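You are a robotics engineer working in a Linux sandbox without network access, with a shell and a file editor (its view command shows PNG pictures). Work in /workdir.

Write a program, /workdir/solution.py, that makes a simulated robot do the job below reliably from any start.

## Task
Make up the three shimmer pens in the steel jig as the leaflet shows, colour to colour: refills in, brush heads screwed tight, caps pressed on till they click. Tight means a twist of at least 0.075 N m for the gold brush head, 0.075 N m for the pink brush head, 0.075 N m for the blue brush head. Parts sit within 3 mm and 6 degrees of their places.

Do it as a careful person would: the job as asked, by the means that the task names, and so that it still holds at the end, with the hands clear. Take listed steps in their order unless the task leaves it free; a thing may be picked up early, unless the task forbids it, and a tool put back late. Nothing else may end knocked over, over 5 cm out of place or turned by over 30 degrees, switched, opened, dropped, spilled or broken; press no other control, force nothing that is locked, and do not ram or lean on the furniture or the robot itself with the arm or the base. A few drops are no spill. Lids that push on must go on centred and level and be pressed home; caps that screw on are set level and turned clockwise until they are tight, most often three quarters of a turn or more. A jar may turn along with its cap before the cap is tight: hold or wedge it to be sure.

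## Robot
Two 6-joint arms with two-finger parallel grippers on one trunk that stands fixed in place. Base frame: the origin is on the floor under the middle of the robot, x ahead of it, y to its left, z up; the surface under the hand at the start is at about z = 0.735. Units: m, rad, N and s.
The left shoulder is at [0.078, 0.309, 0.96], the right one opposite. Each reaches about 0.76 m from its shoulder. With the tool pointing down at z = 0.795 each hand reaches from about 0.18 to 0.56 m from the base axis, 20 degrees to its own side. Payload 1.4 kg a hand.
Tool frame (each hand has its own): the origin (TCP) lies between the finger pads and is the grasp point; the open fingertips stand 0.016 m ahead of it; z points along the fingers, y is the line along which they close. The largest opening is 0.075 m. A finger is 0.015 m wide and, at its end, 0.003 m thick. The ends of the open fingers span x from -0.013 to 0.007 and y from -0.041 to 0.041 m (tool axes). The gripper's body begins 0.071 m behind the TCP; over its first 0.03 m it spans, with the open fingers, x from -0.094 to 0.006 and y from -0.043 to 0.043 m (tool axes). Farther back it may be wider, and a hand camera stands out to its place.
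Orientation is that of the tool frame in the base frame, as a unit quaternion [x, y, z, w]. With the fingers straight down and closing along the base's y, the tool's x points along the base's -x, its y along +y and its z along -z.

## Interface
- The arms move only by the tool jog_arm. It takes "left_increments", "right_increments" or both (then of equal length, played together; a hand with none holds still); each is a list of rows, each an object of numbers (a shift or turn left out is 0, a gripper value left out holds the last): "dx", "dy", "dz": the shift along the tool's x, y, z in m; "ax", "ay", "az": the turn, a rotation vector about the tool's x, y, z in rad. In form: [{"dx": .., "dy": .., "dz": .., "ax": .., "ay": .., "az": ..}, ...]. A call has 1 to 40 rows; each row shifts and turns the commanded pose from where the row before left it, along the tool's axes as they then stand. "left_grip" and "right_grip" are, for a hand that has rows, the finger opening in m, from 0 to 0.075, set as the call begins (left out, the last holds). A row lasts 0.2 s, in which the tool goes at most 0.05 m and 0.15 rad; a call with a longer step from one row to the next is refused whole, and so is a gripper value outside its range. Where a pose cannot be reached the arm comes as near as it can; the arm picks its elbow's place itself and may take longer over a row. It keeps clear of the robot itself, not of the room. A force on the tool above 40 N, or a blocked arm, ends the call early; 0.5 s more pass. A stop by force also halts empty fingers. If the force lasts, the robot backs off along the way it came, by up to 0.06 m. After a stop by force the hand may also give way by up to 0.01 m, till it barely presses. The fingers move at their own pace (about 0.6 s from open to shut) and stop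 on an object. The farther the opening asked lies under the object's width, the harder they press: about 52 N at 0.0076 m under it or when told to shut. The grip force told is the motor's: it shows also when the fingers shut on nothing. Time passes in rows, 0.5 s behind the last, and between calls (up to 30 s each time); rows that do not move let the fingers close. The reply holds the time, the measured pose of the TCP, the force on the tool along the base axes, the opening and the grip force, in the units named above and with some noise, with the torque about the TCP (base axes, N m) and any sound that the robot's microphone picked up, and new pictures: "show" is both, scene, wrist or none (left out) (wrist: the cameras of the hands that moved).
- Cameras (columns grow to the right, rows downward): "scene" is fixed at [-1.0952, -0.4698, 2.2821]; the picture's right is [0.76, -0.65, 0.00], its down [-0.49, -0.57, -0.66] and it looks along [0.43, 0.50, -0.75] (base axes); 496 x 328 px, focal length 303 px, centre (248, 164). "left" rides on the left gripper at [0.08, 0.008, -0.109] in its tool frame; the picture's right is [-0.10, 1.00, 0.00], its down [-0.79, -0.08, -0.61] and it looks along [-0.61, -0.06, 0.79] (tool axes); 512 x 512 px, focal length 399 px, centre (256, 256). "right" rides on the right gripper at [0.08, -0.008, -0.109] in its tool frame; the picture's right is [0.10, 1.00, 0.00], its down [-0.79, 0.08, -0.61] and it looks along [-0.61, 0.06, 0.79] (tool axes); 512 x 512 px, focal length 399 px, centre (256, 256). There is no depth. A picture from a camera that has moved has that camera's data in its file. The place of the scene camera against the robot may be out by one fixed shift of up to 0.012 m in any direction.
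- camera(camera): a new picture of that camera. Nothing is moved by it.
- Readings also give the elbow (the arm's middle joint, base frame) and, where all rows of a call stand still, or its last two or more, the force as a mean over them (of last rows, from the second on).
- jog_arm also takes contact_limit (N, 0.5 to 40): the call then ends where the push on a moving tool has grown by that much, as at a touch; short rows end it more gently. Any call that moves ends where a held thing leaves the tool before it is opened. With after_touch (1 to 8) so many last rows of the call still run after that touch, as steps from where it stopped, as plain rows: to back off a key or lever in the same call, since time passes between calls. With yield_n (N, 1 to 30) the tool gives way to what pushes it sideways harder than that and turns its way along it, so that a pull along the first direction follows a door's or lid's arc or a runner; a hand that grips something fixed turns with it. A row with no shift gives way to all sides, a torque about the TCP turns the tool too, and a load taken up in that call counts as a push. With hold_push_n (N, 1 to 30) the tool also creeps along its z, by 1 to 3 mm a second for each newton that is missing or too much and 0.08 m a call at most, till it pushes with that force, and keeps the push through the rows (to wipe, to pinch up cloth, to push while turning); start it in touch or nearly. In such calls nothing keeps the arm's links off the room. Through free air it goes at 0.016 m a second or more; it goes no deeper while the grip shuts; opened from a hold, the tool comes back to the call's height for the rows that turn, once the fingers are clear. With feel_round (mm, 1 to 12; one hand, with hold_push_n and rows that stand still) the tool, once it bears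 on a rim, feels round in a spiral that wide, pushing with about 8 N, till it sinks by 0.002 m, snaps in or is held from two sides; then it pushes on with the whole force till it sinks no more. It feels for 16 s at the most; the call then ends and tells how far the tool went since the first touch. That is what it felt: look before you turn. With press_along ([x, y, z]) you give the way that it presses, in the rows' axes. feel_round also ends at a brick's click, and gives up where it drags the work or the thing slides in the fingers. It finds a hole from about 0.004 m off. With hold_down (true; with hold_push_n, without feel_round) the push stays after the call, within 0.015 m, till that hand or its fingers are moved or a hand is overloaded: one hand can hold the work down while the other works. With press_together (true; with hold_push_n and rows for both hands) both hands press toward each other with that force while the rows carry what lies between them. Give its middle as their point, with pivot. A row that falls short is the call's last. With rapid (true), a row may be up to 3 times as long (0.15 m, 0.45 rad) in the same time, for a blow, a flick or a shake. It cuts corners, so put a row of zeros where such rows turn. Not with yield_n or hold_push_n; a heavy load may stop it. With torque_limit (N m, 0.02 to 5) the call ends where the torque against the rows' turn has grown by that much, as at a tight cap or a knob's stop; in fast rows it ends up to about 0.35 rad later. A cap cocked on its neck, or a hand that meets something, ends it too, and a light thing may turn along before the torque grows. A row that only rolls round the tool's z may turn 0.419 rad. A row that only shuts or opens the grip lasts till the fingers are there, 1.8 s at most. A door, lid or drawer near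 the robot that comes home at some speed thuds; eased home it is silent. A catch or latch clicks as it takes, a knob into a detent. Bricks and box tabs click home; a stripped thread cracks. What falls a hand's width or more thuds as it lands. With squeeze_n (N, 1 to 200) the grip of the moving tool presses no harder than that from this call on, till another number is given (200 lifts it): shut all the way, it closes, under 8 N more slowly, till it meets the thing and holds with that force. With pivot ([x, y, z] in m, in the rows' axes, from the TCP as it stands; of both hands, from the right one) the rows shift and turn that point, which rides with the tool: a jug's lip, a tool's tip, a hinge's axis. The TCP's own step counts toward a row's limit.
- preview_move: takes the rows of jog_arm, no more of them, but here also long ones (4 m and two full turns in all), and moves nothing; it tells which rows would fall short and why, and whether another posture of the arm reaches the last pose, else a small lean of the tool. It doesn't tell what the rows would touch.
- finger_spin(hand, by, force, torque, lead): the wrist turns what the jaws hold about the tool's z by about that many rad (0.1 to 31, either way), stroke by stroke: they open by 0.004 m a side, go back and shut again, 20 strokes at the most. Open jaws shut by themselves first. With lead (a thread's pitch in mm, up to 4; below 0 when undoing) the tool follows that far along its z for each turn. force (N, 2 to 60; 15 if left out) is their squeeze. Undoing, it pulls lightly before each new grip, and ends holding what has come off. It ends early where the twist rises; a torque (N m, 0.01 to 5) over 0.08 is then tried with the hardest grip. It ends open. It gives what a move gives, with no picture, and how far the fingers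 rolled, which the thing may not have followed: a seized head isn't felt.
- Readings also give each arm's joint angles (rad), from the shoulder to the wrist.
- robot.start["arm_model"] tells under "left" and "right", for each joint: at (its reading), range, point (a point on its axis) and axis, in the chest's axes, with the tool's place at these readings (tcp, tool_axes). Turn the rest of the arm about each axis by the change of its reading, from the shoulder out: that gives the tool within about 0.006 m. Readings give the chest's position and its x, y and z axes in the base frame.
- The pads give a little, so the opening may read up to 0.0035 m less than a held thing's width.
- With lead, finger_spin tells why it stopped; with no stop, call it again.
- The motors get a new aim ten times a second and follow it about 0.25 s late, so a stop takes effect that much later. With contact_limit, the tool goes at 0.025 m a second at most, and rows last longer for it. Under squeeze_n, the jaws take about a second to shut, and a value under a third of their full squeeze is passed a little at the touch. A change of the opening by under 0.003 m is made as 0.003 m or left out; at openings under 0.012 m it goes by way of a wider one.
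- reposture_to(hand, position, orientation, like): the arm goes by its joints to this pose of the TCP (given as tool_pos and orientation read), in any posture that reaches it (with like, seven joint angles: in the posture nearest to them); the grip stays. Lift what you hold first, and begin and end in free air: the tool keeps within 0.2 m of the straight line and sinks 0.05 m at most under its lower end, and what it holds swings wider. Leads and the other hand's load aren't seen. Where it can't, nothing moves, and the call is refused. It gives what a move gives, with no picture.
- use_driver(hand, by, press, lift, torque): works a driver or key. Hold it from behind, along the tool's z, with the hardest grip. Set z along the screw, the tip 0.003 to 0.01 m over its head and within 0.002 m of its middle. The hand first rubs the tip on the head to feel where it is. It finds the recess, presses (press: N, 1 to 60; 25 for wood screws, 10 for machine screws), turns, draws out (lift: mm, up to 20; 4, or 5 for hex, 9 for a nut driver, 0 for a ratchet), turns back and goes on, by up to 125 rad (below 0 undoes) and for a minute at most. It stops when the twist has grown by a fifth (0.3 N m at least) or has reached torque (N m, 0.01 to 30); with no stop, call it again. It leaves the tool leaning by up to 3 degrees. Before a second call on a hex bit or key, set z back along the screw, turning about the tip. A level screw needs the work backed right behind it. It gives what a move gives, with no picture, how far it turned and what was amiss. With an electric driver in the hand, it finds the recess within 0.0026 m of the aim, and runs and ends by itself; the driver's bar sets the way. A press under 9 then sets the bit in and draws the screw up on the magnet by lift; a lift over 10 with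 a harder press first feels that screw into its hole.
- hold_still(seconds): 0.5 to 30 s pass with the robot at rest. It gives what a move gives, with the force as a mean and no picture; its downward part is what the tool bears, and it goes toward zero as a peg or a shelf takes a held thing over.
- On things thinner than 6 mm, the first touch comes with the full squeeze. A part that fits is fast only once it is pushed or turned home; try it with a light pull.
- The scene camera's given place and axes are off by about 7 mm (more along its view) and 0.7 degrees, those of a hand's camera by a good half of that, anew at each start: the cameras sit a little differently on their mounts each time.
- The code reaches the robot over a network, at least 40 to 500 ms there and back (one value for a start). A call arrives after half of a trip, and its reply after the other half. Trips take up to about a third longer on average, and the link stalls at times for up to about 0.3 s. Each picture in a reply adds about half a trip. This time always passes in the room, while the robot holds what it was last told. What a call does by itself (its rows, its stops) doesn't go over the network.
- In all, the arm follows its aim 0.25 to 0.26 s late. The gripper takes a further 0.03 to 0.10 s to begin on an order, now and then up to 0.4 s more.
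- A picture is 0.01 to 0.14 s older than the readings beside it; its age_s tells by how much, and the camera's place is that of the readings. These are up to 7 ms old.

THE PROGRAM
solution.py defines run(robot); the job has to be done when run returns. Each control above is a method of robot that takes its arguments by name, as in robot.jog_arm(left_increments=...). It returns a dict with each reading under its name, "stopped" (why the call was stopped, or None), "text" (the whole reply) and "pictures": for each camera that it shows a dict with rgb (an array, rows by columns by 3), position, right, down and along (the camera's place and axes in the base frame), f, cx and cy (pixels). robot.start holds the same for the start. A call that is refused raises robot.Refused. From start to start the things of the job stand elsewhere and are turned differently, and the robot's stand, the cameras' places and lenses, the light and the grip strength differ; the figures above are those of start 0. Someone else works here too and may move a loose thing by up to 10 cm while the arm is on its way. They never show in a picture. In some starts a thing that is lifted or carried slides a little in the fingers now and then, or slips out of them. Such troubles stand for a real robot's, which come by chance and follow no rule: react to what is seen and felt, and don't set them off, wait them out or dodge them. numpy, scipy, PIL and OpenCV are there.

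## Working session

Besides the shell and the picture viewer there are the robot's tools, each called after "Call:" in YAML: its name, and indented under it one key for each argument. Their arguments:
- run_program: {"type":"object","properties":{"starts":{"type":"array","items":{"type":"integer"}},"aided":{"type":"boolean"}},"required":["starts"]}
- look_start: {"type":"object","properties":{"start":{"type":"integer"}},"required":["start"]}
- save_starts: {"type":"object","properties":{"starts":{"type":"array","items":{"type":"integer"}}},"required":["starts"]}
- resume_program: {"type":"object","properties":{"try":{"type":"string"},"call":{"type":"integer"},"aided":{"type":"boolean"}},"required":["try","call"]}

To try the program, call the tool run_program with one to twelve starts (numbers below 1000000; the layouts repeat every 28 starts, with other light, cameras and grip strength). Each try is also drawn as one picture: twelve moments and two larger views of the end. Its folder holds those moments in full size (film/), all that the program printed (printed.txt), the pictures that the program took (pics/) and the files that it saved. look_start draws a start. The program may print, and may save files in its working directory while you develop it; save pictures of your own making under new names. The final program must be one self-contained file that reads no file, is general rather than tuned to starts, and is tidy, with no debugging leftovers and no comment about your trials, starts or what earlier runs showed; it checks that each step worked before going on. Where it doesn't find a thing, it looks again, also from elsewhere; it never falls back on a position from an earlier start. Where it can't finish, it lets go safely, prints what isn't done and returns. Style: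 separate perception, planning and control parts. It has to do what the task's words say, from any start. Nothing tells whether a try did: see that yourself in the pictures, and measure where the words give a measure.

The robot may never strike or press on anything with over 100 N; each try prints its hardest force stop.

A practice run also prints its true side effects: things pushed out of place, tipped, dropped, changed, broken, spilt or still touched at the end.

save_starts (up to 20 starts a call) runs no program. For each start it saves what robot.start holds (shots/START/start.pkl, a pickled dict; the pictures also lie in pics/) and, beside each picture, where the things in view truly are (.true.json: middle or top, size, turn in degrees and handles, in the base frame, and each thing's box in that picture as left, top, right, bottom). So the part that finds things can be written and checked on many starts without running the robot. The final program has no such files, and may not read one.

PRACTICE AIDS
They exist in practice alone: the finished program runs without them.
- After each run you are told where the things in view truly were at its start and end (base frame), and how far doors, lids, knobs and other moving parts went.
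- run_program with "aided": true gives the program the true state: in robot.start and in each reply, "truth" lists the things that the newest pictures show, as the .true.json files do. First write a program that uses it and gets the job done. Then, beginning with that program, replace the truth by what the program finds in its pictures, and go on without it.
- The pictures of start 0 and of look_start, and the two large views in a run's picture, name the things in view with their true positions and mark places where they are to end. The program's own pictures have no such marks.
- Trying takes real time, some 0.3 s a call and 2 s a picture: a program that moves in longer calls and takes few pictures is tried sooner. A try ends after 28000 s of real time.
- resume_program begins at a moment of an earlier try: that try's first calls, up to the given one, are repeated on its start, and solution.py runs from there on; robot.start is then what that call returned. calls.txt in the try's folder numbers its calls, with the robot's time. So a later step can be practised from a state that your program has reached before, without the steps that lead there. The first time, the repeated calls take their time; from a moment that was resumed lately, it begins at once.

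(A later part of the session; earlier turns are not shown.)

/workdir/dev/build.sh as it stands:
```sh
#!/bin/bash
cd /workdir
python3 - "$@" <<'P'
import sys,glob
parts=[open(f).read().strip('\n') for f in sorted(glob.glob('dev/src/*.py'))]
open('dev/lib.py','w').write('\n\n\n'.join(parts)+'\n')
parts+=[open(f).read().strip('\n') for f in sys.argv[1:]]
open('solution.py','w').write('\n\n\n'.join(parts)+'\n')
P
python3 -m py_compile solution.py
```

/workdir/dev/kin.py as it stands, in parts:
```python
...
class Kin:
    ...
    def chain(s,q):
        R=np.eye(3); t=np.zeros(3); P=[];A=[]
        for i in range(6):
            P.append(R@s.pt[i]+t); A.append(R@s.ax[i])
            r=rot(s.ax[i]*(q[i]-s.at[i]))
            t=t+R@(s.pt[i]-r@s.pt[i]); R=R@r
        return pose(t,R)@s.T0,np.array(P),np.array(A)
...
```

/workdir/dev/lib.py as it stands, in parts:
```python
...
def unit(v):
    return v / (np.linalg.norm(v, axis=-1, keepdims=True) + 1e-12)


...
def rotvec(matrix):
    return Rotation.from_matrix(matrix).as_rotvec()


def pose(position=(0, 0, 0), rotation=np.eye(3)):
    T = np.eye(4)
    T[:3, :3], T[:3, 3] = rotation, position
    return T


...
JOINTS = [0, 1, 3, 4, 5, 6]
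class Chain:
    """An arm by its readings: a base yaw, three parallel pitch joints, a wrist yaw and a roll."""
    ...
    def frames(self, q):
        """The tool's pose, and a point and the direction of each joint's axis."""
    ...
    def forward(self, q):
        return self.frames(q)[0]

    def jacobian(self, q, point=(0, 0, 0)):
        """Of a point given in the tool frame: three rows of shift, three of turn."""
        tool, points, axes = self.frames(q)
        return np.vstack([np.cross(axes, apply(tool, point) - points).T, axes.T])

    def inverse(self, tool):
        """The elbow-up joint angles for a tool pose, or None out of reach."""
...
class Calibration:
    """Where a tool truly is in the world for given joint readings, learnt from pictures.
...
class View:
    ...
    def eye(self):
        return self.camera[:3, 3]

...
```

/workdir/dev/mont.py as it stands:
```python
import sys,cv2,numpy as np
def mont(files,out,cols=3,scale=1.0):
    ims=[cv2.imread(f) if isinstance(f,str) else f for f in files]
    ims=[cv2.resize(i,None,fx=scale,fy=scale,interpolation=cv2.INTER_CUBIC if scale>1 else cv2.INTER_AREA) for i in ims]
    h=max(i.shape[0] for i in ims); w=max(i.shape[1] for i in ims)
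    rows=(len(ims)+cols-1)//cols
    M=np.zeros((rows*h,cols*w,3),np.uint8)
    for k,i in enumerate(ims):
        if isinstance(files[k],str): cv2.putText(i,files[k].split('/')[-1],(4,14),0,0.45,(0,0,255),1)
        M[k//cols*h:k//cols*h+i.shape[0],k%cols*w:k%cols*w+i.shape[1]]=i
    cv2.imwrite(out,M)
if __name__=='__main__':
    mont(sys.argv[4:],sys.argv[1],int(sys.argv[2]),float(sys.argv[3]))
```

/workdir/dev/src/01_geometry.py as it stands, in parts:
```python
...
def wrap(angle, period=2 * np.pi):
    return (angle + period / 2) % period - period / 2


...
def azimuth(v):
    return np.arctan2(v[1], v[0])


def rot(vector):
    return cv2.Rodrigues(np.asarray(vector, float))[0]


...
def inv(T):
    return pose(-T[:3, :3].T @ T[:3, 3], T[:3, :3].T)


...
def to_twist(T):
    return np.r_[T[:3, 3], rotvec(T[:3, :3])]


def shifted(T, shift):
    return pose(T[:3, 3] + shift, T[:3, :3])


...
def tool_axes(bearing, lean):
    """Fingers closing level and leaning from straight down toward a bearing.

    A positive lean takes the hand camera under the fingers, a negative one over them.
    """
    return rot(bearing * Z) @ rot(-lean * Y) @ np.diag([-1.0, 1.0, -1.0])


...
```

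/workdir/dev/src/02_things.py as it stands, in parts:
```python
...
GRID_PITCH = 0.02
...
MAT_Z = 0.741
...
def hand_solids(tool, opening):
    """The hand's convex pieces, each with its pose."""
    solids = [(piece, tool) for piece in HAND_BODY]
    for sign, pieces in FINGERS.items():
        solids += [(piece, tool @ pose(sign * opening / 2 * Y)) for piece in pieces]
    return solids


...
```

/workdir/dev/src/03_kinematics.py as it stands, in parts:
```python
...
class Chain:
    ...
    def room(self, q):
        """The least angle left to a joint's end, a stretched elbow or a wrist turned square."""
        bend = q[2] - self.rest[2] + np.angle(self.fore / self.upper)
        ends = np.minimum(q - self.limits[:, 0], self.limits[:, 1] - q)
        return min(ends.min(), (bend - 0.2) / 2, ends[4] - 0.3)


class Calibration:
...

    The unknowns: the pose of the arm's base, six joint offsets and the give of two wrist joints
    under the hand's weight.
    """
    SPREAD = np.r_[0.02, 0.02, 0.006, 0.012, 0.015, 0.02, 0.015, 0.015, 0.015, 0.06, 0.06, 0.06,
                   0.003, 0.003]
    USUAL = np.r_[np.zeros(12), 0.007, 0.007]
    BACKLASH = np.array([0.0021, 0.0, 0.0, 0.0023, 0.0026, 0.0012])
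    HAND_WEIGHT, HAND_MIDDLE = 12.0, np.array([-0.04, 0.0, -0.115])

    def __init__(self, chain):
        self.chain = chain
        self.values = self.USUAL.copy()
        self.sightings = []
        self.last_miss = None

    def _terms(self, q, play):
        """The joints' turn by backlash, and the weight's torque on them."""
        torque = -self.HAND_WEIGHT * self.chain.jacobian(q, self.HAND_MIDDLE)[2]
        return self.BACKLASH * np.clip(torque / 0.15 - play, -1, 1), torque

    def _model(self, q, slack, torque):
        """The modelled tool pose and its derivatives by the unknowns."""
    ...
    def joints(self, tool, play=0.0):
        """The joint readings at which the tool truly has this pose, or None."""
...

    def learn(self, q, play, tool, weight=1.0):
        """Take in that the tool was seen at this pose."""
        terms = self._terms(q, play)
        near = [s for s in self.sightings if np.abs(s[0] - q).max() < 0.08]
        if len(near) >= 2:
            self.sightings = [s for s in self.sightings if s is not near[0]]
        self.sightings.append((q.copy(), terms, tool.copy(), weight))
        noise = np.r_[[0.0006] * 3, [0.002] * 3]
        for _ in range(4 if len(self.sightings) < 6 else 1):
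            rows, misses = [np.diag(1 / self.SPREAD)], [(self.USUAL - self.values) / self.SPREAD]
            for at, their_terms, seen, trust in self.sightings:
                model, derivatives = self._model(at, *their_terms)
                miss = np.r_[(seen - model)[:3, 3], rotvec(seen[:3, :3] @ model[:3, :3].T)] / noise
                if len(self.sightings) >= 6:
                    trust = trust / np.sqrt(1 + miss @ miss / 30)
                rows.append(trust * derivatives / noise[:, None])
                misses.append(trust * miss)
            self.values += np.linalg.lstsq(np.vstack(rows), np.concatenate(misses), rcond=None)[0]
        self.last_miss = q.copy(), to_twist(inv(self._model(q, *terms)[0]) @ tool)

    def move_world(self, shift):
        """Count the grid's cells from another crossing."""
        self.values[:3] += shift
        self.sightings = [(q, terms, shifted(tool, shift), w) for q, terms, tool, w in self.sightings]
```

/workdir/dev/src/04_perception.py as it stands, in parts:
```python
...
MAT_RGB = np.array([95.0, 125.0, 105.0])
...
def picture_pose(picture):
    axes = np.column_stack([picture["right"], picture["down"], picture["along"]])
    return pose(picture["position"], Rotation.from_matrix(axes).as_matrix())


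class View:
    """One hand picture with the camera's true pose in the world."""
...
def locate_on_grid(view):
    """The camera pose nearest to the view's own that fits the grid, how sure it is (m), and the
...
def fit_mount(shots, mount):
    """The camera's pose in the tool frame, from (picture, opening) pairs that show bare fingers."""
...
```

View /tmp/m.png

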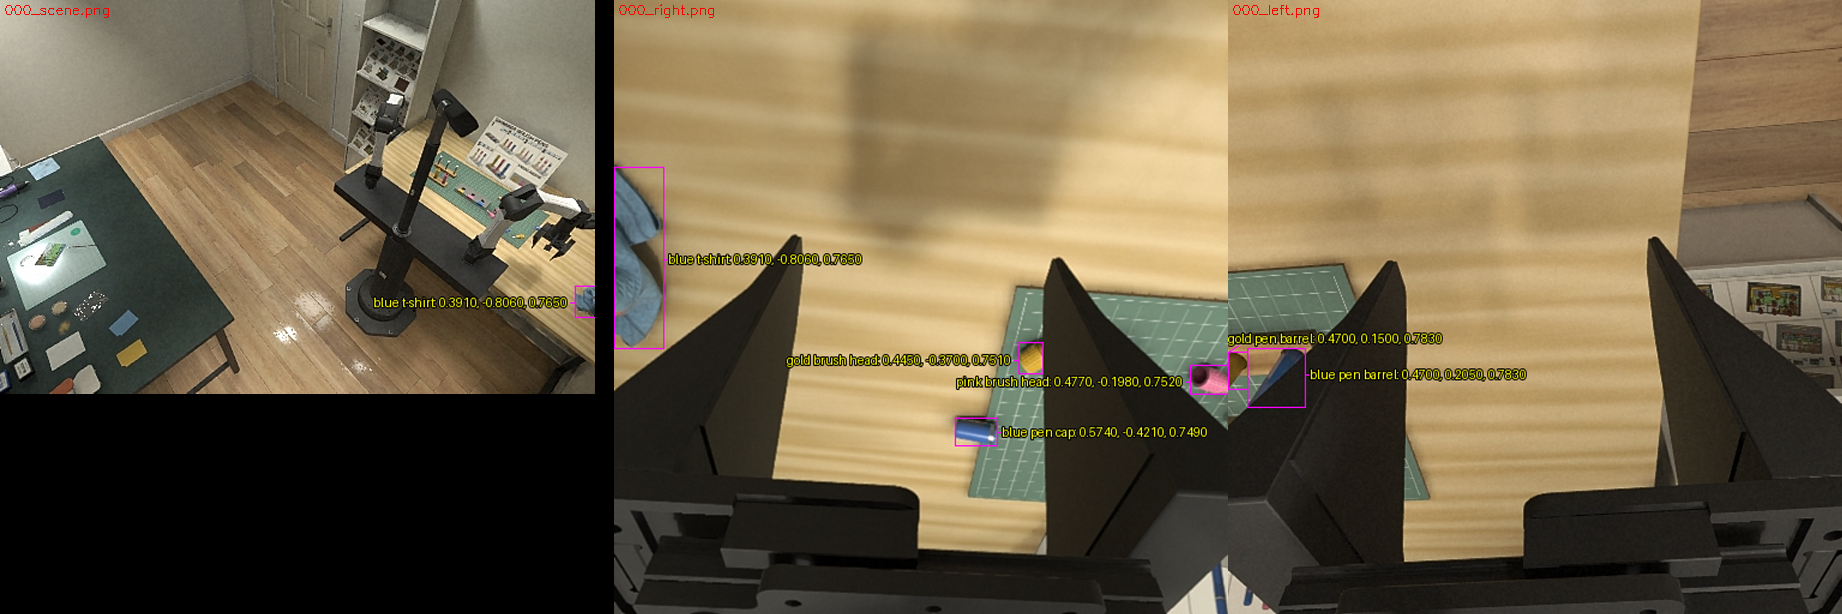

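```bash
cd /workdir && ls runs/006_start0/pics/*.png | wc -l; ls runs/004_start0/pics/*.png | head -30; python3 dev/mont.py /tmp/m.png 4 0.9 $(ls runs/004_start0/pics/*.png | tail -n 8)
```

```text
55
runs/004_start0/pics/000_left.png
runs/004_start0/pics/000_right.png
runs/004_start0/pics/000_scene.png
runs/004_start0/pics/002_right.png
runs/004_start0/pics/004_right.png
runs/004_start0/pics/007_right.png
runs/004_start0/pics/009_right.png
runs/004_start0/pics/011_right.png
runs/004_start0/pics/014_right.png
runs/004_start0/pics/016_right.png
runs/004_start0/pics/018_left.png
runs/004_start0/pics/021_left.png
runs/004_start0/pics/023_left.png
```

View /tmp/m.png

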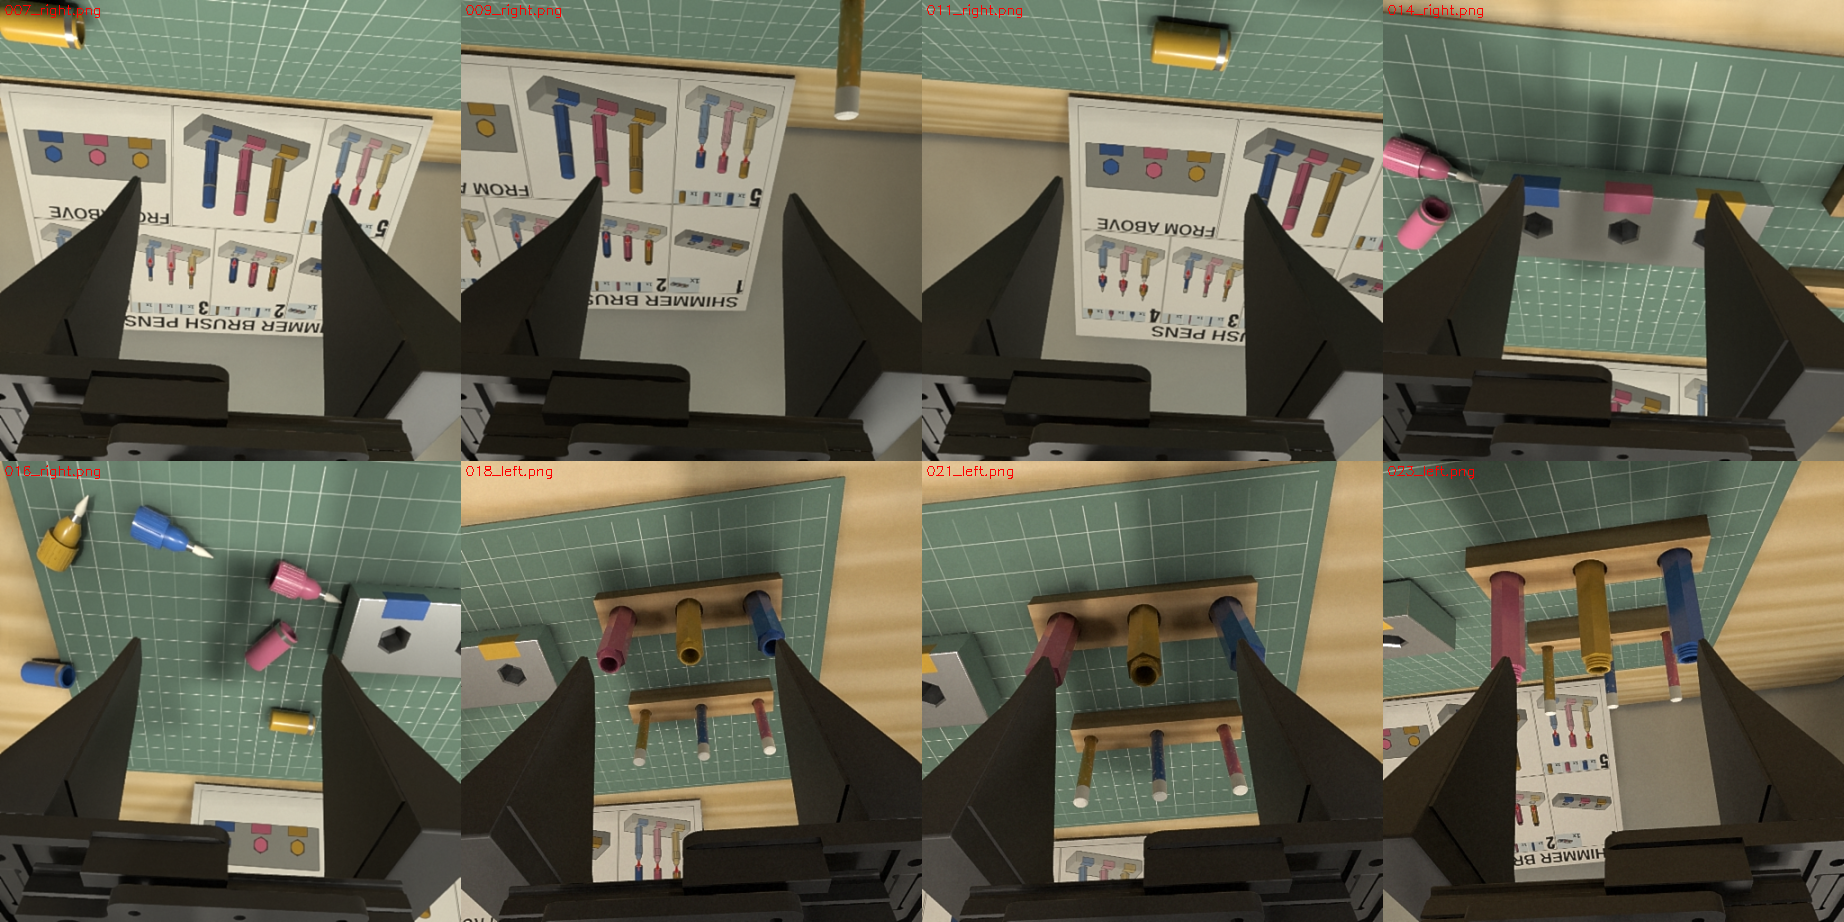

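```bash
cd /workdir && dev/build.sh && cat dev/e3.py dev/e5.py | head -70; ls runs/008_start0 runs/005_start0; python3 - <<'P'
import pickle
d=pickle.load(open('runs/006_start0/log.pkl','rb'))
print(d.keys()); r=d['shots'][3][2]; print({k:v for k,v in r.items() if k not in('pictures','text','truth')}); print(r['text'])
P
```

```text
def tool(az,tilt,side=0.0):
    return Rz(az)@Ry(-tilt)@Rx(side)@DOWN
def run(robot):
    log=[]; shots=[]
    rng=np.random.default_rng(1)
    for side,sg in (('right',-1),('left',1)):
        A=JArm(robot,side,log); home=A.qc.copy()
        n=0
        while n<26:
            p=np.array([rng.uniform(0.36,0.6),sg*rng.uniform(-0.08,0.33),rng.uniform(0.87,0.95)])
            R=tool(rng.uniform(-1.2,1.2)-sg*0.3,rng.uniform(-0.5,0.55),rng.uniform(-0.3,0.3))
            q,e=A.k.ik(pose(p,R),A.qc)
            if e>1e-4 or q[2]<0.5: continue
            cam=p+R@[0.08,0,-0.109]; al=R@[-0.61,0,0.79]
            hit=cam+al*(0.741-cam[2])/al[2]
            if al[2]>-0.3 or not(0.42<hit[0]<0.72 and abs(hit[1])<0.3): continue
            if min(A.k.fk(A.qc+(q-A.qc)*t)[2,3] for t in np.linspace(0,1,10))<0.865: continue
            g=[0.075,0.05,0.03,0.018,0.0][n%5]
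            r=A.goq(q,dq=0.12,still=2,grip=g)
            c=robot.camera(camera=side)
            shots.append((side,q,r,c['pictures'][side])); n+=1
        A.goq(home,grip=0.075)
    pickle.dump(dict(start=robot.start,shots=shots),open('log.pkl','wb'))
def run(robot):
    log=[]; data=[]
    rng=np.random.default_rng(0)
    half=np.array([7,19,14,13,10,11])*1e-3
    for side,sg in (('right',-1),('left',1)):
        A=JArm(robot,side,log)
        r=A.go([0.5,0.1*sg,0.93],Rz(-0.4*sg)@Ry(-0.7)@DOWN,still=3)
        q0=A.qc.copy()
        for k in range(160):
            mode=k%2
            qm=qof(r,side)
            e=half*(rng.uniform(-2.6,2.6,6))*(1.3 if mode else 1)
            e=np.where(np.abs(qm-q0)>0.05,np.abs(e)*np.sign(q0-qm),e)
            T0=A.k.fk(A.qc); T1=A.k.fk(qm+e)
            if mode==0:
                rows=[row(T0,T1),dict(dx=0.)]; A.qc=qm+e
            else:
                rows=[row(T0,T1),row(T1,A.k.fk(qm))]; A.qc=qm
            r2=robot.jog_arm(**{side+'_increments':rows})
            data.append((side,mode,e,qof(r2,side)-qm)); r=r2
            if mode==0: r=A.goq(qof(r,side))
        A.goq(A.k.at)
    pickle.dump(data,open('log.pkl','wb'))
runs/005_start0:
calls.txt
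film
film.png
log.pkl
pics
printed.txt
solution.py

runs/008_start0:
calls.txt
film
film.png
pics
printed.txt
solution.py
dict_keys(['start', 'shots'])
{'stopped': None, 'time_s': 13.6, 'left_tool_pos': [0.2807, 0.4373, 0.9636], 'left_orientation': [-0.004, 1.0, 0.001, -0.009], 'left_ft_force': [-0.1, -1.1, 0.9], 'left_mean force': [-0.06, 0.04, 0.09], 'left_ft_torque': [-0.03, 0.0, -0.02], 'left_gripper_width': 0.0751, 'left_gripper_force': 0.0, 'left_joint angles': [-0.475, 0.115, 0.0, 1.773, 1.269, 1.58, -0.466], 'left_elbow': [0.105, 0.3231, 1.2221], 'right_tool_pos': [0.4247, 0.0778, 0.9288], 'right_orientation': [-0.378, 0.903, 0.026, 0.204], 'right_ft_force': [-9.6, -10.6, -4.1], 'right_mean force': [-9.22, -10.35, -3.67], 'right_ft_torque': [0.13, 0.0, -0.04], 'right_gripper_width': 0.0181, 'right_gripper_force': 0.1, 'right_joint angles': [0.841, 0.885, 0.0, 0.771, 1.091, 1.696, 0.023], 'right_elbow': [0.2091, -0.1329, 1.127], "right joints allow a turn about the tool's z of": [2.094, -2.094], 'chest position': [-0.0001, -0.0002, 0.9599], 'chest axes': [[1.0, 0.0, 0.0], [0.0, 1.0, 0.0], [0.0, 0.0, 1.0]]}
time_s: 13.6
left_tool_pos: [0.2807, 0.4373, 0.9636]
left_orientation: [-0.004, 1.0, 0.001, -0.009]
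left_ft_force: [-0.1, -1.1, 0.9]
left_mean force: [-0.06, 0.04, 0.09]
left_ft_torque: [-0.03, 0.0, -0.02]
left_gripper_width: 0.0751
left_gripper_force: 0.0
left_joint angles: [-0.475, 0.115, 0.0, 1.773, 1.269, 1.58, -0.466]
left_elbow: [0.105, 0.3231, 1.2221]
right_tool_pos: [0.4247, 0.0778, 0.9288]
right_orientation: [-0.378, 0.903, 0.026, 0.204]
right_ft_force: [-9.6, -10.6, -4.1]
right_mean force: [-9.22, -10.35, -3.67]
right_ft_torque: [0.13, 0.0, -0.04]
right_gripper_width: 0.0181
right_gripper_force: 0.1
right_joint angles: [0.841, 0.885, 0.0, 0.771, 1.091, 1.696, 0.023]
right_elbow: [0.2091, -0.1329, 1.127]
right joints allow a turn about the tool's z of: [2.094, -2.094]
chest position: [-0.0001, -0.0002, 0.9599]
chest axes: [[1.0, 0.0, 0.0], [0.0, 1.0, 0.0], [0.0, 0.0, 1.0]]
```

```bash
cd /workdir/dev && cat > t12.py <<'P'
from lib import *
import pickle
np.set_printoptions(precision=2,suppress=True,linewidth=170)
rows=[]
for s in (0,2,5,7):
    d=pickle.load(open(f'../runs/006_start{s}/log.pkl','rb')); st=d['start']
    for side in ('right','left'):
        ch=Chain(st['arm_model'][side],np.array(st['chest position'])); prev=ch.rest
        for sd,qc,r,p in d['shots']:
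            if sd!=side: continue
            T=pose(r[side+'_tool_pos'],Rotation.from_quat(r[side+'_orientation']).as_matrix())
            q=ch.inverse(T); J=ch.jacobian(q)
            tau=J.T@np.r_[r[side+'_mean force'],r[side+'_ft_torque']]
            tool,P,A=ch.frames(q)
            out=unit((P[2]-P[0])*(1,1,0)+ (P[3]-P[0])*(1,1,0))
            hand=ch.jacobian(q,Calibration.HAND_MIDDLE)[2]
            rows.append((s,side=='left',qc-q,np.sign(qc-prev)*(np.abs(qc-prev)>0.06),tau,(P[2]-P[1])@out,(P[3]-P[2])@out,hand,q,np.array(r[side+'_joint angles'])[JOINTS]-q))
            prev=qc
lag=np.array([r[2] for r in rows])*1e3; sg=np.array([r[3] for r in rows]); tau=np.array([r[4] for r in rows])
print('q diff',np.array([r[9] for r in rows]).mean(0)*1e3,np.array([r[9] for r in rows]).std(0)*1e3)
for j in range(6):
    A=np.c_[lag[:,j]/1e3,np.ones(len(lag))]; c=np.linalg.lstsq(A,tau[:,j],rcond=None)[0]
    print(j,'K',c,'res',(tau[:,j]-A@c).std())
hand=np.array([r[7] for r in rows])
for j in range(6):
    m=sg[:,j]!=0; g=hand[:,j]
    A=np.c_[sg[:,j],sg[:,j]*np.abs(g),np.ones(len(g)),g][m]; c=np.linalg.lstsq(A,lag[m,j],rcond=None)[0]
    print(j,c,'res',(lag[m,j]-A@c).std(),'g range',g.min(),g.max())
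    out=[]
    for s in (0,2,5,7):
        for l in (0,1):
            k=m&np.array([r[0]==s and r[1]==l for r in rows])
            A=np.c_[sg[:,j],np.ones(len(g))][k]; res=lag[k,j]-c[1]*sg[k,j]*np.abs(g[k])-c[3]*g[k]; cc=np.linalg.lstsq(A,res,rcond=None)[0]
            out.append('%.1f/%.1f(%.1f)'%(*cc,(res-A@cc).std()))
    print('   ',*out)
P
python3 t12.py
```

```text
q diff [ 0.15 -0.01 -0.04  0.06  0.03 -0.03] [0.77 1.42 2.25 1.69 0.99 1.11]
0 K [-43.93   0.15] res 0.49835897688329434
1 K [36.26  0.53] res 0.5404961242232849
2 K [-134.81    0.01] res 1.4350815835766866
3 K [88.97  0.15] res 1.762002874706628
4 K [-6.68 -0.01] res 0.13073091027673758
5 K [-7.41 -0.01] res 0.23759807104710412
0 [ 2.49  0.   -0.22  0.  ] res 3.7172098098450808 g range -0.0 -0.0
    2.8/-1.8(3.4) 1.9/1.3(3.4) 2.8/-0.7(3.3) 3.2/0.3(2.9) 2.8/-1.2(3.3) 2.3/1.2(3.0) 1.5/-1.7(4.5) 1.3/1.8(3.3)
1 [-2.38 63.35  3.38 18.17] res 4.743330836365069 g range -0.49847448927863197 -0.3084536769378317
    -2.5/5.9(4.2) -1.5/2.4(3.9) -2.2/3.8(2.9) -0.9/2.2(3.9) -3.2/2.7(3.9) -1.0/0.4(3.3) -3.1/3.2(6.3) -4.0/5.9(5.2)
2 [  7.64  22.4   -5.44 -17.43] res 8.519952547682985 g range -0.3030910671805125 -0.2142674884243066
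    10.8/-8.3(7.0) 7.5/-2.8(6.8) 8.6/-6.7(5.8) 9.0/-5.7(6.7) 8.3/-4.5(7.1) 6.0/-2.3(4.7) 5.6/-5.5(13.6) 5.6/-7.9(9.6)
3 [ 9.19 65.93  1.   51.94] res 6.5531233630515455 g range -0.05876672930069209 0.03490830217365423
    10.8/1.9(3.9) 6.5/-1.8(4.0) 8.1/-0.4(5.3) 8.8/0.4(4.8) 9.4/1.6(6.7) 13.4/2.7(10.6) 8.5/1.9(6.5) 8.1/1.8(4.3)
4 [ 10.64  73.46  -0.01 176.43] res 2.307230843024129 g range -0.026605664133725625 0.026080379625683797
    9.9/-0.5(2.0) 11.4/0.8(1.9) 12.3/-0.0(2.4) 10.5/0.5(1.7) 10.5/-0.4(1.9) 9.9/0.5(2.6) 10.9/-0.8(1.7) 9.7/0.0(2.2)
5 [  12.25 -365.52    0.16    7.19] res 3.000635737281959 g range -0.0011321655844936428 0.0010605726344255846
    12.5/-0.4(2.7) 10.6/1.0(2.8) 11.2/1.3(2.4) 12.6/-0.2(2.6) 12.2/-0.3(1.6) 13.5/0.2(2.4) 13.2/-0.3(3.9) 12.1/-0.0(3.5)
```

```bash
cd /workdir/dev && cat > t13.py <<'P'
from lib import *
import pickle
np.set_printoptions(precision=2,suppress=True,linewidth=170)
rows=[]
def readq(ch,r,side):
    q=np.array(r[side+'_joint angles'])[JOINTS]; T=pose(r[side+'_tool_pos'],Rotation.from_quat(r[side+'_orientation']).as_matrix())
    F=ch.forward(q); w=1/np.r_[[0.00005]*3,[0.0006]*3]
    e=np.r_[(T-F)[:3,3],rotvec(T[:3,:3]@F[:3,:3].T)]*w
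    A=np.vstack([ch.jacobian(q)*w[:,None],np.eye(6)/0.0006]); b=np.r_[e,np.zeros(6)]
    x=np.linalg.lstsq(A,b,rcond=None)[0]
    return q+x,A@x-b
res=[]
for s in (0,2,5,7):
    d=pickle.load(open(f'../runs/006_start{s}/log.pkl','rb')); st=d['start']
    for side in ('right','left'):
        ch=Chain(st['arm_model'][side],np.round(st['chest position'],2)); prev=ch.rest
        for sd,qc,r,p in d['shots']:
            if sd!=side: continue
            q,e=readq(ch,r,side); res.append(e); J=ch.jacobian(q)
            rows.append((qc-q,J,np.array(r[side+'_mean force']),np.array(r[side+'_ft_torque'])))
print('res',np.std(res,axis=0),np.mean(res,axis=0))
lag=np.array([r[0] for r in rows])
tf=np.array([r[1][:3].T@r[2] for r in rows]); tt=np.array([r[1][3:].T@r[3] for r in rows])
for name,t in (('force',tf),('torque',tt),('sum',tf+tt)):
    print(name)
    for j in range(6):
        A=np.c_[lag,np.ones(len(lag))]; c=np.linalg.lstsq(A,t[:,j],rcond=None)[0]
        print(' ',j,c,'res %.3f of %.3f'%((t[:,j]-A@c).std(),t[:,j].std()))
P
python3 t13.py
```

```text
res [0.41 0.31 0.29 0.89 1.09 0.88 1.   1.02 0.83 0.91 0.8  0.84] [-0.02 -0.   -0.04  0.02 -0.11  0.02 -0.24 -0.11 -0.07  0.07  0.02  0.02]
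force
  0 [-36.28   2.14   8.25  -3.91  -5.85 -12.23   0.18] res 0.477 of 0.560
  1 [ 18.83  22.75 -22.37   5.81  -6.8   -4.19   0.44] res 0.482 of 1.022
  2 [ 33.71  91.08 -27.4    1.47 -10.14  -5.57   0.54] res 0.823 of 2.605
  3 [21.96 84.85 -6.12  0.17 -7.07 -3.92  0.49] res 0.586 of 2.106
  4 [16.52 -0.39 -0.65  1.43 -0.61  2.46 -0.02] res 0.086 of 0.128
  5 [-1.6  -0.06 -4.56 -2.55 -1.88 -1.82 -0.01] res 0.226 of 0.238
torque
  0 [-0.94  0.13  0.25 -0.13  0.45  5.47  0.  ] res 0.027 of 0.072
  1 [-1.   -1.07 -2.55 -6.06  0.44  0.28 -0.01] res 0.034 of 0.076
  2 [-1.   -1.07 -2.55 -6.06  0.44  0.28 -0.01] res 0.034 of 0.076
  3 [-1.   -1.07 -2.55 -6.06  0.44  0.28 -0.01] res 0.034 of 0.076
  4 [ 0.59  0.19  0.2  -0.08 -6.37  0.18 -0.  ] res 0.023 of 0.084
  5 [ 1.06  0.22 -0.24 -0.25  0.17 -5.26 -0.  ] res 0.028 of 0.070
sum
  0 [-37.22   2.27   8.5   -4.04  -5.4   -6.76   0.18] res 0.476 of 0.541
  1 [ 17.83  21.68 -24.92  -0.26  -6.37  -3.91   0.43] res 0.464 of 0.985
  2 [ 32.71  90.02 -29.95  -4.59  -9.7   -5.29   0.53] res 0.805 of 2.568
  3 [20.96 83.79 -8.67 -5.9  -6.63 -3.64  0.48] res 0.568 of 2.070
  4 [17.11 -0.2  -0.45  1.35 -6.98  2.64 -0.02] res 0.087 of 0.156
  5 [-0.54  0.16 -4.79 -2.8  -1.71 -7.09 -0.01] res 0.225 of 0.254
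```

```bash
cd /workdir/dev && cat > src/07_control.py <<'P'
# ======================================================================================
# Control
# ======================================================================================

OPEN = 0.075


class Trouble(Exception):
    """A step did not work."""


def jog_row(A, B):
    return dict(zip(("dx", "dy", "dz", "ax", "ay", "az"), map(float, to_twist(inv(A) @ B))))


class Arm:
    """One arm, steered by its joints: each is a soft spring with friction, so its aim has to
    lead it by a lag that depends on its load and on the way it goes."""
    STIFFNESS = np.array([80.0, 80.0, 80.0, 10.0, 10.0, 10.0])
    FRICTION = np.array([0.006, -0.002, 0.008, 0.010, 0.0106, 0.011])
    FRICTION_BY_LEVER = np.array([0.0, 0.063, 0.022, 0.066, 0.073, 0.0])
    SAG = np.array([0.0, 0.0034, -0.0054, 0.001, 0.0, 0.0])
    SAG_BY_LEVER = np.array([0.0, 0.018, -0.017, 0.052, 0.176, 0.0])

    def __init__(self, rig, side):
        start = rig.robot.start
        self.rig, self.side = rig, side
        self.chain = Chain(start["arm_model"][side], np.round(start["chest position"], 2))
        self.calibration = Calibration(self.chain)
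        self.aim = self.chain.rest.copy()
        self.q = self.chain.rest.copy()
        self.play = np.zeros(6)
        self.way = np.ones(6, int)
        self.extra_lag = np.zeros((3, 6))
        self.mat_colour = MAT_RGB
        self.held = None
        self.read(start)
        self.mount = inv(self.chain.forward(self.q)) @ picture_pose(start["pictures"][side])

    def read(self, reply):
        """Join the coarse joint readings and the fine tool reading."""
        q = np.array(reply[self.side + "_joint angles"])[JOINTS]
        tool = pose(reply[self.side + "_tool_pos"], Rotation.from_quat(reply[self.side + "_orientation"]).as_matrix())
        weight = np.r_[[12.0] * 3, [1.0] * 3]
        jacobian = self.chain.jacobian(q) * weight[:, None]
        q = q + np.linalg.solve(jacobian.T @ jacobian + np.eye(6),
                                jacobian.T @ (pose_gap(self.chain.forward(q), tool) * weight))
        self.play = np.clip(self.play + (q - self.q) / (Calibration.BACKLASH + 1e-6), -1, 1)
        self.q = q
        self.opening = reply[self.side + "_gripper_width"]
        self.grip_force = reply[self.side + "_gripper_force"]

    @property
    def tool(self):
        return self.calibration.tool(self.q, self.play)

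    def lag(self, q, way):
        """How far the aim leads joints that slide one way or the other (0: that rest easy)."""
        lever = self.chain.jacobian(q, Calibration.HAND_MIDDLE)[2]
        return (self.SAG + self.SAG_BY_LEVER * lever + self.extra_lag[way, np.arange(6)]
                + way * (self.FRICTION + self.FRICTION_BY_LEVER * np.abs(lever)))

    def send(self, aims, grip=None, rests=0, **options):
        """Lead the joints' aim through a list of angles."""
        rows, last = [], self.aim
        for aim in aims:
            gap = pose_gap(self.chain.forward(last), self.chain.forward(aim))
            count = int(max(np.linalg.norm(gap[:3]) / 0.035, np.abs(aim - last).sum() / 0.14)) + 1
            poses = [self.chain.forward(last + (aim - last) * k / count) for k in range(count + 1)]
            rows += [jog_row(A, B) for A, B in zip(poses, poses[1:])]
            last = aim
        rows += [{"dx": 0.0}] * rests
        if grip is not None:
            options[self.side + "_grip"] = float(grip)
        self.aim = last.copy()
        for first in range(0, len(rows), 40):
            reply = self.rig.call("jog_arm", **{self.side + "_increments": rows[first:first + 40]}, **options)
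            if reply["stopped"]:
                raise Trouble(f"the {self.side} arm was stopped: {reply['stopped']}")
        return reply

    def follow(self, path, grip=None):
        """Run through joint readings in one go."""
        self.extra_lag[:] = 0
        aims, last = [], self.q
        for q in path:
            self.way = np.where(np.abs(q - last) > 0.001, np.sign(q - last), self.way).astype(int)
            aims += [last + self.lag(last, self.way)] * (not aims) + [q + self.lag(q, self.way)]
            last = q
        self.send(aims, grip)

    def nudge(self, goal, point, slack):
        """One short step toward joint readings, by the joints that matter to a point of the tool."""
        before, miss = self.q, goal - self.q
        levers = np.linalg.norm(self.chain.jacobian(goal, point)[:3], axis=0) + 0.05
        active = np.abs(miss) * levers > slack
        self.way = np.where(active, np.sign(miss), self.way).astype(int)
        eased = (self.lag(before, self.way) + self.lag(before, -self.way)) / 2
        self.send([np.where(active, goal + self.lag(goal, self.way), before + eased)])
        surplus = (self.aim - self.q - self.lag(self.q, self.way)) * active
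        slid = (self.q - before) * self.way > 0.0005
        self.extra_lag[self.way, np.arange(6)] += surplus + ~slid * active * self.way * 0.001

    def settle(self, tool, point=(0, 0, 0), within=0.0003, tries=10):
        """Bring a point of the tool to its place; gives the miss that is left."""
        for k in range(tries + 1):
            gap = pose_gap(self.tool @ pose(point), tool @ pose(point))
            miss = np.hypot(np.linalg.norm(gap[:3]), 0.04 * np.linalg.norm(gap[3:]))
            if miss < within or k == tries:
                self.steps = k
                return miss
            goal = self.calibration.joints(tool, self.play)
            self.nudge(goal, point, within / 2.5)


class Rig:
    """The robot with both arms and their cameras."""

    def __init__(self, robot):
        self.robot = robot
        self.arms = [Arm(self, "left"), Arm(self, "right")]
        self.left, self.right = self.arms
        self.reply = robot.start

    def call(self, name, **arguments):
        self.reply = getattr(self.robot, name)(**arguments)
        for arm in self.arms:
            arm.read(self.reply)
        return self.reply

    def picture(self, arm):
        return self.robot.camera(camera=arm.side)["pictures"][arm.side]

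    def look(self, arm):
        """A new view from a hand. Where it shows the grid, the arm's model learns from it."""
        view = View(self.picture(arm), arm.tool @ arm.mount)
        view.rgb *= MAT_RGB / arm.mat_colour * arm.mat_colour.mean() / MAT_RGB.mean()
        found = locate_on_grid(view)
        if found:
            camera, doubt, colour = found
            seen = arm.calibration.learn(arm.q, arm.play, camera @ inv(arm.mount), doubt)
            if seen is not None:
                view.camera, view.on_grid = seen @ arm.mount, True
                view.doubt, view.colour = doubt, colour
        view.hands = [solid for each in self.arms for solid in hand_solids(each.tool, each.opening)]
        return view
P
python3 - <<'P'
s=open('src/01_geometry.py').read()
s=s.replace('''def shifted(T, shift):''','''def pose_gap(A, B):
    """The shift and the turn from pose A to pose B, in the axes that both are given in."""
    return np.r_[B[:3, 3] - A[:3, 3], rotvec(B[:3, :3] @ A[:3, :3].T)]


def shifted(T, shift):''')
open('src/01_geometry.py','w').write(s)
s=open('src/03_kinematics.py').read()
a=s.index('    def learn(self'); b=s.index('    def move_world')
s=s[:a]+'''    def learn(self, q, play, tool, doubt):
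        """Take in that the tool was seen at this pose, give or take whole cells of the grid.

        Gives the pose in its likeliest cell, or None if it is too unsure or too far off.
        """
        terms = self._terms(q, play)
        model, derivatives = self._model(q, *terms)
        noise = self.NOISE * np.hypot(1, doubt / 0.0003)
        scatter = derivatives @ self.covariance @ derivatives.T + np.diag(noise ** 2)
        miss = pose_gap(model, tool)
        likely = scatter[:2, 2:] @ np.linalg.solve(scatter[2:, 2:], miss[2:])
        cells = np.r_[likely + wrap(miss[:2] - likely, GRID_PITCH) - miss[:2], 0]
        tool, miss = shifted(tool, cells), miss + np.r_[cells, 0, 0, 0]
        self.surprise = miss @ np.linalg.solve(scatter, miss)
        self.cell_miss = miss[:2] - likely
        if doubt > 0.001 or self.surprise > 400:
            return None
        near = [s for s in self.sightings if np.abs(s[0] - q).max() < 0.08]
        if len(near) >= 2:
            self.sightings = [s for s in self.sightings if s is not near[0]]
        self.sightings = self.sightings[-60:] + [(q.copy(), terms, tool, noise)]
        for _ in range(3 if len(self.sightings) < 6 else 1):
            self._refit()
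        self.last_miss = q.copy(), to_twist(inv(self._model(q, *terms)[0]) @ tool)
        return tool

    def _refit(self):
        rows, misses = [np.diag(1 / self.SPREAD)], [(self.USUAL - self.values) / self.SPREAD]
        for q, terms, seen, noise in self.sightings:
            model, derivatives = self._model(q, *terms)
            miss = pose_gap(model, seen) / noise
            trust = 1 / np.sqrt(1 + miss @ miss / 30) if len(self.sightings) >= 6 else 1.0
            rows.append(trust * derivatives / noise[:, None])
            misses.append(trust * miss)
        rows = np.vstack(rows)
        self.covariance = np.linalg.inv(rows.T @ rows)
        self.values += self.covariance @ rows.T @ np.concatenate(misses)

'''+s[b:]
s=s.replace('''    HAND_WEIGHT, HAND''','''    NOISE = np.r_[[0.0006] * 3, [0.002] * 3]
    HAND_WEIGHT, HAND''').replace('''        self.sightings = []
''','''        self.covariance = np.diag(self.SPREAD ** 2)
        self.sightings = []
''').replace("[(q, terms, shifted(tool, shift), w) for q, terms, tool, w in self.sightings]","[(q, terms, shifted(tool, shift), noise) for q, terms, tool, noise in self.sightings]")
open('src/03_kinematics.py','w').write(s)
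P
cat > e6.py <<'P'
import pickle, time
np.set_printoptions(precision=2,suppress=True,linewidth=170)
def view_tool(arm, target, distance, turn=0.0, lean=0.0, row=170, roll=0.0):
    target=np.array(target,float)
    bearing=azimuth(target-arm.chain.points[0])+turn
    R=tool_axes(bearing,lean)@rot(roll*X)
    cam=R@arm.mount[:3,:3]
    ray=cam@unit(np.array([0,(row-256)/399,1.0]))
    return pose(target-distance*ray,cam)@inv(arm.mount)
def go(arm,tool,grip=None):
    q=arm.calibration.joints(tool)
    if q is None or arm.chain.room(q)<0.03: print('unreach',arm.side,tool[:3,3]); return False
    arm.follow([q],grip); return True
def run(robot):
    rig=Rig(robot); views=[]; info=[]
    for arm,sg in ((rig.left,1),(rig.right,-1)):
        home=arm.q.copy()
        go(arm,view_tool(arm,(0.52,0.15*sg-0.02,MAT_Z),0.33,lean=0.1),OPEN)
        shots=[(rig.picture(arm),arm.opening)]
        arm.send([],0.035,rests=4); shots.append((rig.picture(arm),arm.opening))
        arm.mount,sup=fit_mount(shots,arm.mount)
        arm.send([],OPEN,rests=4)
        for k,(x,y,d,turn,lean) in enumerate([(0.52,0.15,0.33,0,0.1),(0.52,0.12,0.33,0.25,0.2),(0.52,0.08,0.32,-0.3,0.35),(0.52,0.0,0.32,0.3,0.45),(0.52,0.0,0.30,0.8,0.4),(0.52,0.05,0.30,-0.7,0.5),(0.5,0.2,0.32,-0.9,0.2),(0.5,0.2,0.30,0.9,0.2),(0.42,0.2,0.34,0,-0.1),(0.42,0.4,0.34,0,-0.1),(0.62,0.4,0.34,0,0.25),(0.62,0.2,0.34,0,0.3)]):
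            T=view_tool(arm,(x,y*sg-0.02,MAT_Z),d,turn*sg,lean)
            if not go(arm,T): continue
            e0=np.linalg.norm(arm.tool[:3,3]-T[:3,3])
            m=arm.settle(T,within=0.0002); before=arm.tool
            v=rig.look(arm); c=arm.calibration
            info.append((arm.side,k,e0,arm.steps,m,v.on_grid,getattr(c,'surprise',0),getattr(c,'cell_miss',0),pose_gap(before,arm.tool),getattr(v,'doubt',0),getattr(v,'colour',None),sup))
            v.rgb=v.rgb.astype(np.uint8); views.append((arm.side,v.rgb,v.focal,v.centre,v.camera,v.on_grid,arm.tool,arm.opening,arm.calibration.values.copy()))
        arm.follow([home])
    pickle.dump(dict(views=views,info=info,truth=robot.start.get('truth')),open('log.pkl','wb'))
P
cd .. && dev/build.sh dev/e6.py
```

```text
(no output)
```

Call:
run_program:
  starts: [0,2]
  aided: true

```text
start 0: the program ran to its end; ended at 304 s after 292 calls; force stops 0; side effects: none; picture: runs/010_start0/film.png
truly, at the start (base frame, m): gold pen barrel middle [0.47, 0.15, 0.783], turned -90.0 degrees; blue pen barrel middle [0.47, 0.205, 0.783], turned -90.0 degrees; gold brush head middle [0.445, -0.37, 0.751], turned -128.0 degrees; pink brush head middle [0.477, -0.198, 0.752], turned 161.0 degrees; blue pen cap middle [0.574, -0.421, 0.749], turned -140.0 degrees; blue t-shirt middle [0.391, -0.806, 0.765], its own corners (two of the hem, then the upper outer ends) [[0.359, -0.818, 0.744], [0.385, -0.825, 0.736], [0.449, -0.893, 0.736], [0.364, -0.707, 0.737]], the middle of its top edge [0.435, -0.79, 0.737], 21% lying open
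truly, at the end (base frame, m): gold pen barrel middle [0.47, 0.15, 0.783], turned -90.0 degrees; gold shimmer refill middle [0.57, 0.095, 0.783], turned -90.0 degrees; pink pen barrel middle [0.47, 0.095, 0.783], turned -90.0 degrees; pink shimmer refill middle [0.57, 0.205, 0.783], turned -90.0 degrees; blue pen barrel middle [0.47, 0.205, 0.783], turned -90.0 degrees; blue shimmer refill middle [0.57, 0.15, 0.783], turned -90.0 degrees; gold brush head middle [0.445, -0.37, 0.751], turned -128.0 degrees; pink brush head middle [0.477, -0.198, 0.752], turned 161.0 degrees; blue pen cap middle [0.574, -0.421, 0.749], turned -140.0 degrees; blue t-shirt middle [0.391, -0.806, 0.765], its own corners (two of the hem, then the upper outer ends) [[0.359, -0.818, 0.744], [0.385, -0.825, 0.736], [0.449, -0.893, 0.736], [0.364, -0.707, 0.737]], the middle of its top edge [0.435, -0.79, 0.737], 21% lying open

start 2: the program ran to its end; ended at 330 s after 287 calls; force stops 0; side effects: none; picture: runs/010_start2/film.png
truly, at the start (base frame, m): pink pen barrel middle [0.47, 0.195, 0.783], turned -90.0 degrees; pink shimmer refill middle [0.57, 0.305, 0.783], turned -90.0 degrees; pink pen cap middle [0.634, -0.133, 0.752], turned -139.0 degrees; blue brush head middle [0.383, -0.222, 0.746], turned 69.0 degrees; blue pen cap middle [0.568, -0.321, 0.749], turned -26.0 degrees; blue t-shirt middle [0.391, -0.706, 0.765], its own corners (two of the hem, then the upper outer ends) [[0.359, -0.718, 0.744], [0.385, -0.724, 0.736], [0.45, -0.793, 0.736], [0.364, -0.607, 0.737]], the middle of its top edge [0.435, -0.69, 0.737], 21% lying open
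truly, at the end (base frame, m): gold shimmer refill middle [0.57, 0.195, 0.783], turned -90.0 degrees; pink pen barrel middle [0.47, 0.195, 0.783], turned -90.0 degrees; pink shimmer refill middle [0.57, 0.305, 0.783], turned -90.0 degrees; blue shimmer refill middle [0.57, 0.25, 0.783], turned -90.0 degrees; pink pen cap middle [0.634, -0.133, 0.752], turned -139.0 degrees; blue brush head middle [0.383, -0.222, 0.746], turned 69.0 degrees; blue pen cap middle [0.568, -0.321, 0.749], turned -26.0 degrees; blue t-shirt middle [0.391, -0.706, 0.765], its own corners (two of the hem, then the upper outer ends) [[0.359, -0.718, 0.744], [0.385, -0.724, 0.736], [0.45, -0.793, 0.736], [0.364, -0.607, 0.737]], the middle of its top edge [0.435, -0.69, 0.737], 21% lying open
```

```bash
cd /workdir/dev && cat > t14.py <<'P'
import pickle,sys,numpy as np
np.set_printoptions(precision=1,suppress=True,linewidth=170)
d=pickle.load(open(sys.argv[1]+'/log.pkl','rb'))
for s,k,e0,n,m,og,su,cm,gap,doubt,col,sup in d['info']:
    print(s[0],k,'e0 %.1f n %d m %.2f'%(e0*1e3,n,m*1e3),og,'sur %.0f'%su,cm*1e3,gap*1e3,'dbt %.2f'%(doubt*1e3),col,'%.2f'%sup)
P
cat ../runs/010_start0/printed.txt; python3 t14.py ../runs/010_start0
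```

```text
l 0 e0 1.6 n 10 m 0.67 True sur 1 [ 9.8 -1.9] [ 5.1  3.3 -2.3 27.7 22.   6.4] dbt 0.20 [ 88.3 105.   87.8] 0.99
l 1 e0 1.5 n 10 m 1.91 True sur 3 [0.  0.4] [ 0.4  0.2 -0.3  3.8 -4.2 -2. ] dbt 0.20 [ 90.5 107.8  90.3] 0.99
l 2 e0 1.3 n 10 m 0.53 True sur 2 [ 0.4 -0.3] [ 0.4 -0.3  0.1 -4.3  0.4 -1.8] dbt 0.14 [ 92.9 110.1  91.7] 0.99
l 3 e0 1.8 n 10 m 1.15 True sur 4 [-0.3  1.1] [-0.6  1.3 -0.3 -0.8 -3.  -3.3] dbt 0.13 [111.7 132.2 110.8] 0.99
l 4 e0 0.8 n 10 m 2.23 True sur 2 [0.7 0.6] [ 0.4  0.6 -1.   1.6 -1.2 -0.4] dbt 0.12 [ 94.6 112.5  94.2] 0.99
l 5 e0 0.9 n 10 m 1.07 True sur 7 [ 0.2 -1. ] [ 0.2 -1.   1.5 -4.  -1.2 -0.2] dbt 0.13 [ 98.4 116.5  97. ] 0.99
l 6 e0 1.5 n 10 m 1.78 True sur 0 [0.3 0.4] [ 0.3  0.5 -0.  -0.2 -0.8  0.5] dbt 0.20 [ 93.5 111.4  93. ] 0.99
l 7 e0 1.7 n 10 m 0.72 True sur 3 [-0.1  0.1] [-0.1  0.2  0.1  3.7  2.   0.7] dbt 0.19 [ 89.7 106.9  89.6] 0.99
l 8 e0 1.6 n 10 m 0.41 True sur 2 [ 0.3 -0.1] [ 0.4 -0.1  0.4 -1.  -4.   0.1] dbt 0.33 [ 97.1 115.   95.8] 0.99
l 9 e0 2.4 n 10 m 1.64 False sur 1 [1.4 1.2] [0. 0. 0. 0. 0. 0.] dbt 0.00 None 0.99
l 10 e0 2.2 n 10 m 1.00 False sur 3 [1.2 2.2] [0. 0. 0. 0. 0. 0.] dbt 0.00 None 0.99
l 11 e0 2.6 n 10 m 3.88 True sur 0 [ 0.  -0.4] [ 0.  -0.4 -0.2 -0.3  0.7  0.4] dbt 0.32 [ 96.9 114.7  95.7] 0.99
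r 0 e0 0.3 n 10 m 1.06 True sur 1 [-3.8  3.5] [  5.6   2.   -0.7  -8.8 -40.2 -23.1] dbt 0.16 [114.3 139.1 117.9] 0.99
r 1 e0 1.9 n 10 m 0.15 True sur 1 [-0.4 -0.2] [-0.3 -0.1  0.2 -2.4 -2.3  1.6] dbt 0.15 [114.4 139.5 118.3] 0.99
r 2 e0 1.7 n 8 m 0.19 True sur 4 [-0.   0.5] [-0.1  0.5  1.1  3.6 -1.1 -1.4] dbt 0.13 [120.8 147.5 124.5] 0.99
r 3 e0 1.3 n 10 m 1.99 True sur 3 [-0.5 -1.2] [-0.3 -1.8 -1.2 -3.6 -1.8  1.1] dbt 0.13 [112.8 137.9 116.8] 0.99
r 4 e0 1.7 n 10 m 1.67 True sur 3 [ 0.2 -0.7] [-0.  -0.8 -1.5 -2.8  0.4 -0.2] dbt 0.12 [107.5 131.  110.8] 0.99
r 5 e0 1.5 n 10 m 0.40 True sur 2 [-0.3  0.9] [-0.3  1.   0.1  0.1  0.6 -0.1] dbt 0.12 [115.1 140.  118.5] 0.99
r 6 e0 3.0 n 10 m 1.97 True sur 0 [-0.3  0.3] [-0.3  0.2  0.2 -0.5 -0.1 -0.3] dbt 0.16 [111.6 136.  115.1] 0.99
r 7 e0 2.1 n 4 m 0.12 True sur 1 [-0.3 -0.3] [-0.3 -0.3  0.4 -1.   1.3  0.2] dbt 0.15 [118.5 144.2 121.6] 0.99
r 8 e0 1.1 n 10 m 4.14 True sur 1 [ 0.4 -0.6] [ 0.4 -0.6 -0.2 -2.2 -0.7  0.6] dbt 0.23 [104.8 127.  107.7] 0.99
r 9 e0 2.6 n 10 m 2.10 True sur 1 [0.7 0.7] [ 0.7  0.7 -0.2 -2.6 -1.1  0.7] dbt 0.61 [120.  146.4 124. ] 0.99
r 10 e0 3.3 n 10 m 1.01 True sur 3 [0.5 0.5] [ 0.3  0.2 -0.7 -2.8  4.4 -1.4] dbt 0.41 [104.9 126.8 107.4] 0.99
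r 11 e0 2.5 n 10 m 0.58 True sur 2 [ 0.4 -0.8] [ 0.4 -0.8 -0.  -0.3 -2.  -1.4] dbt 0.21 [ 99.1 120.7 102. ] 0.99
```

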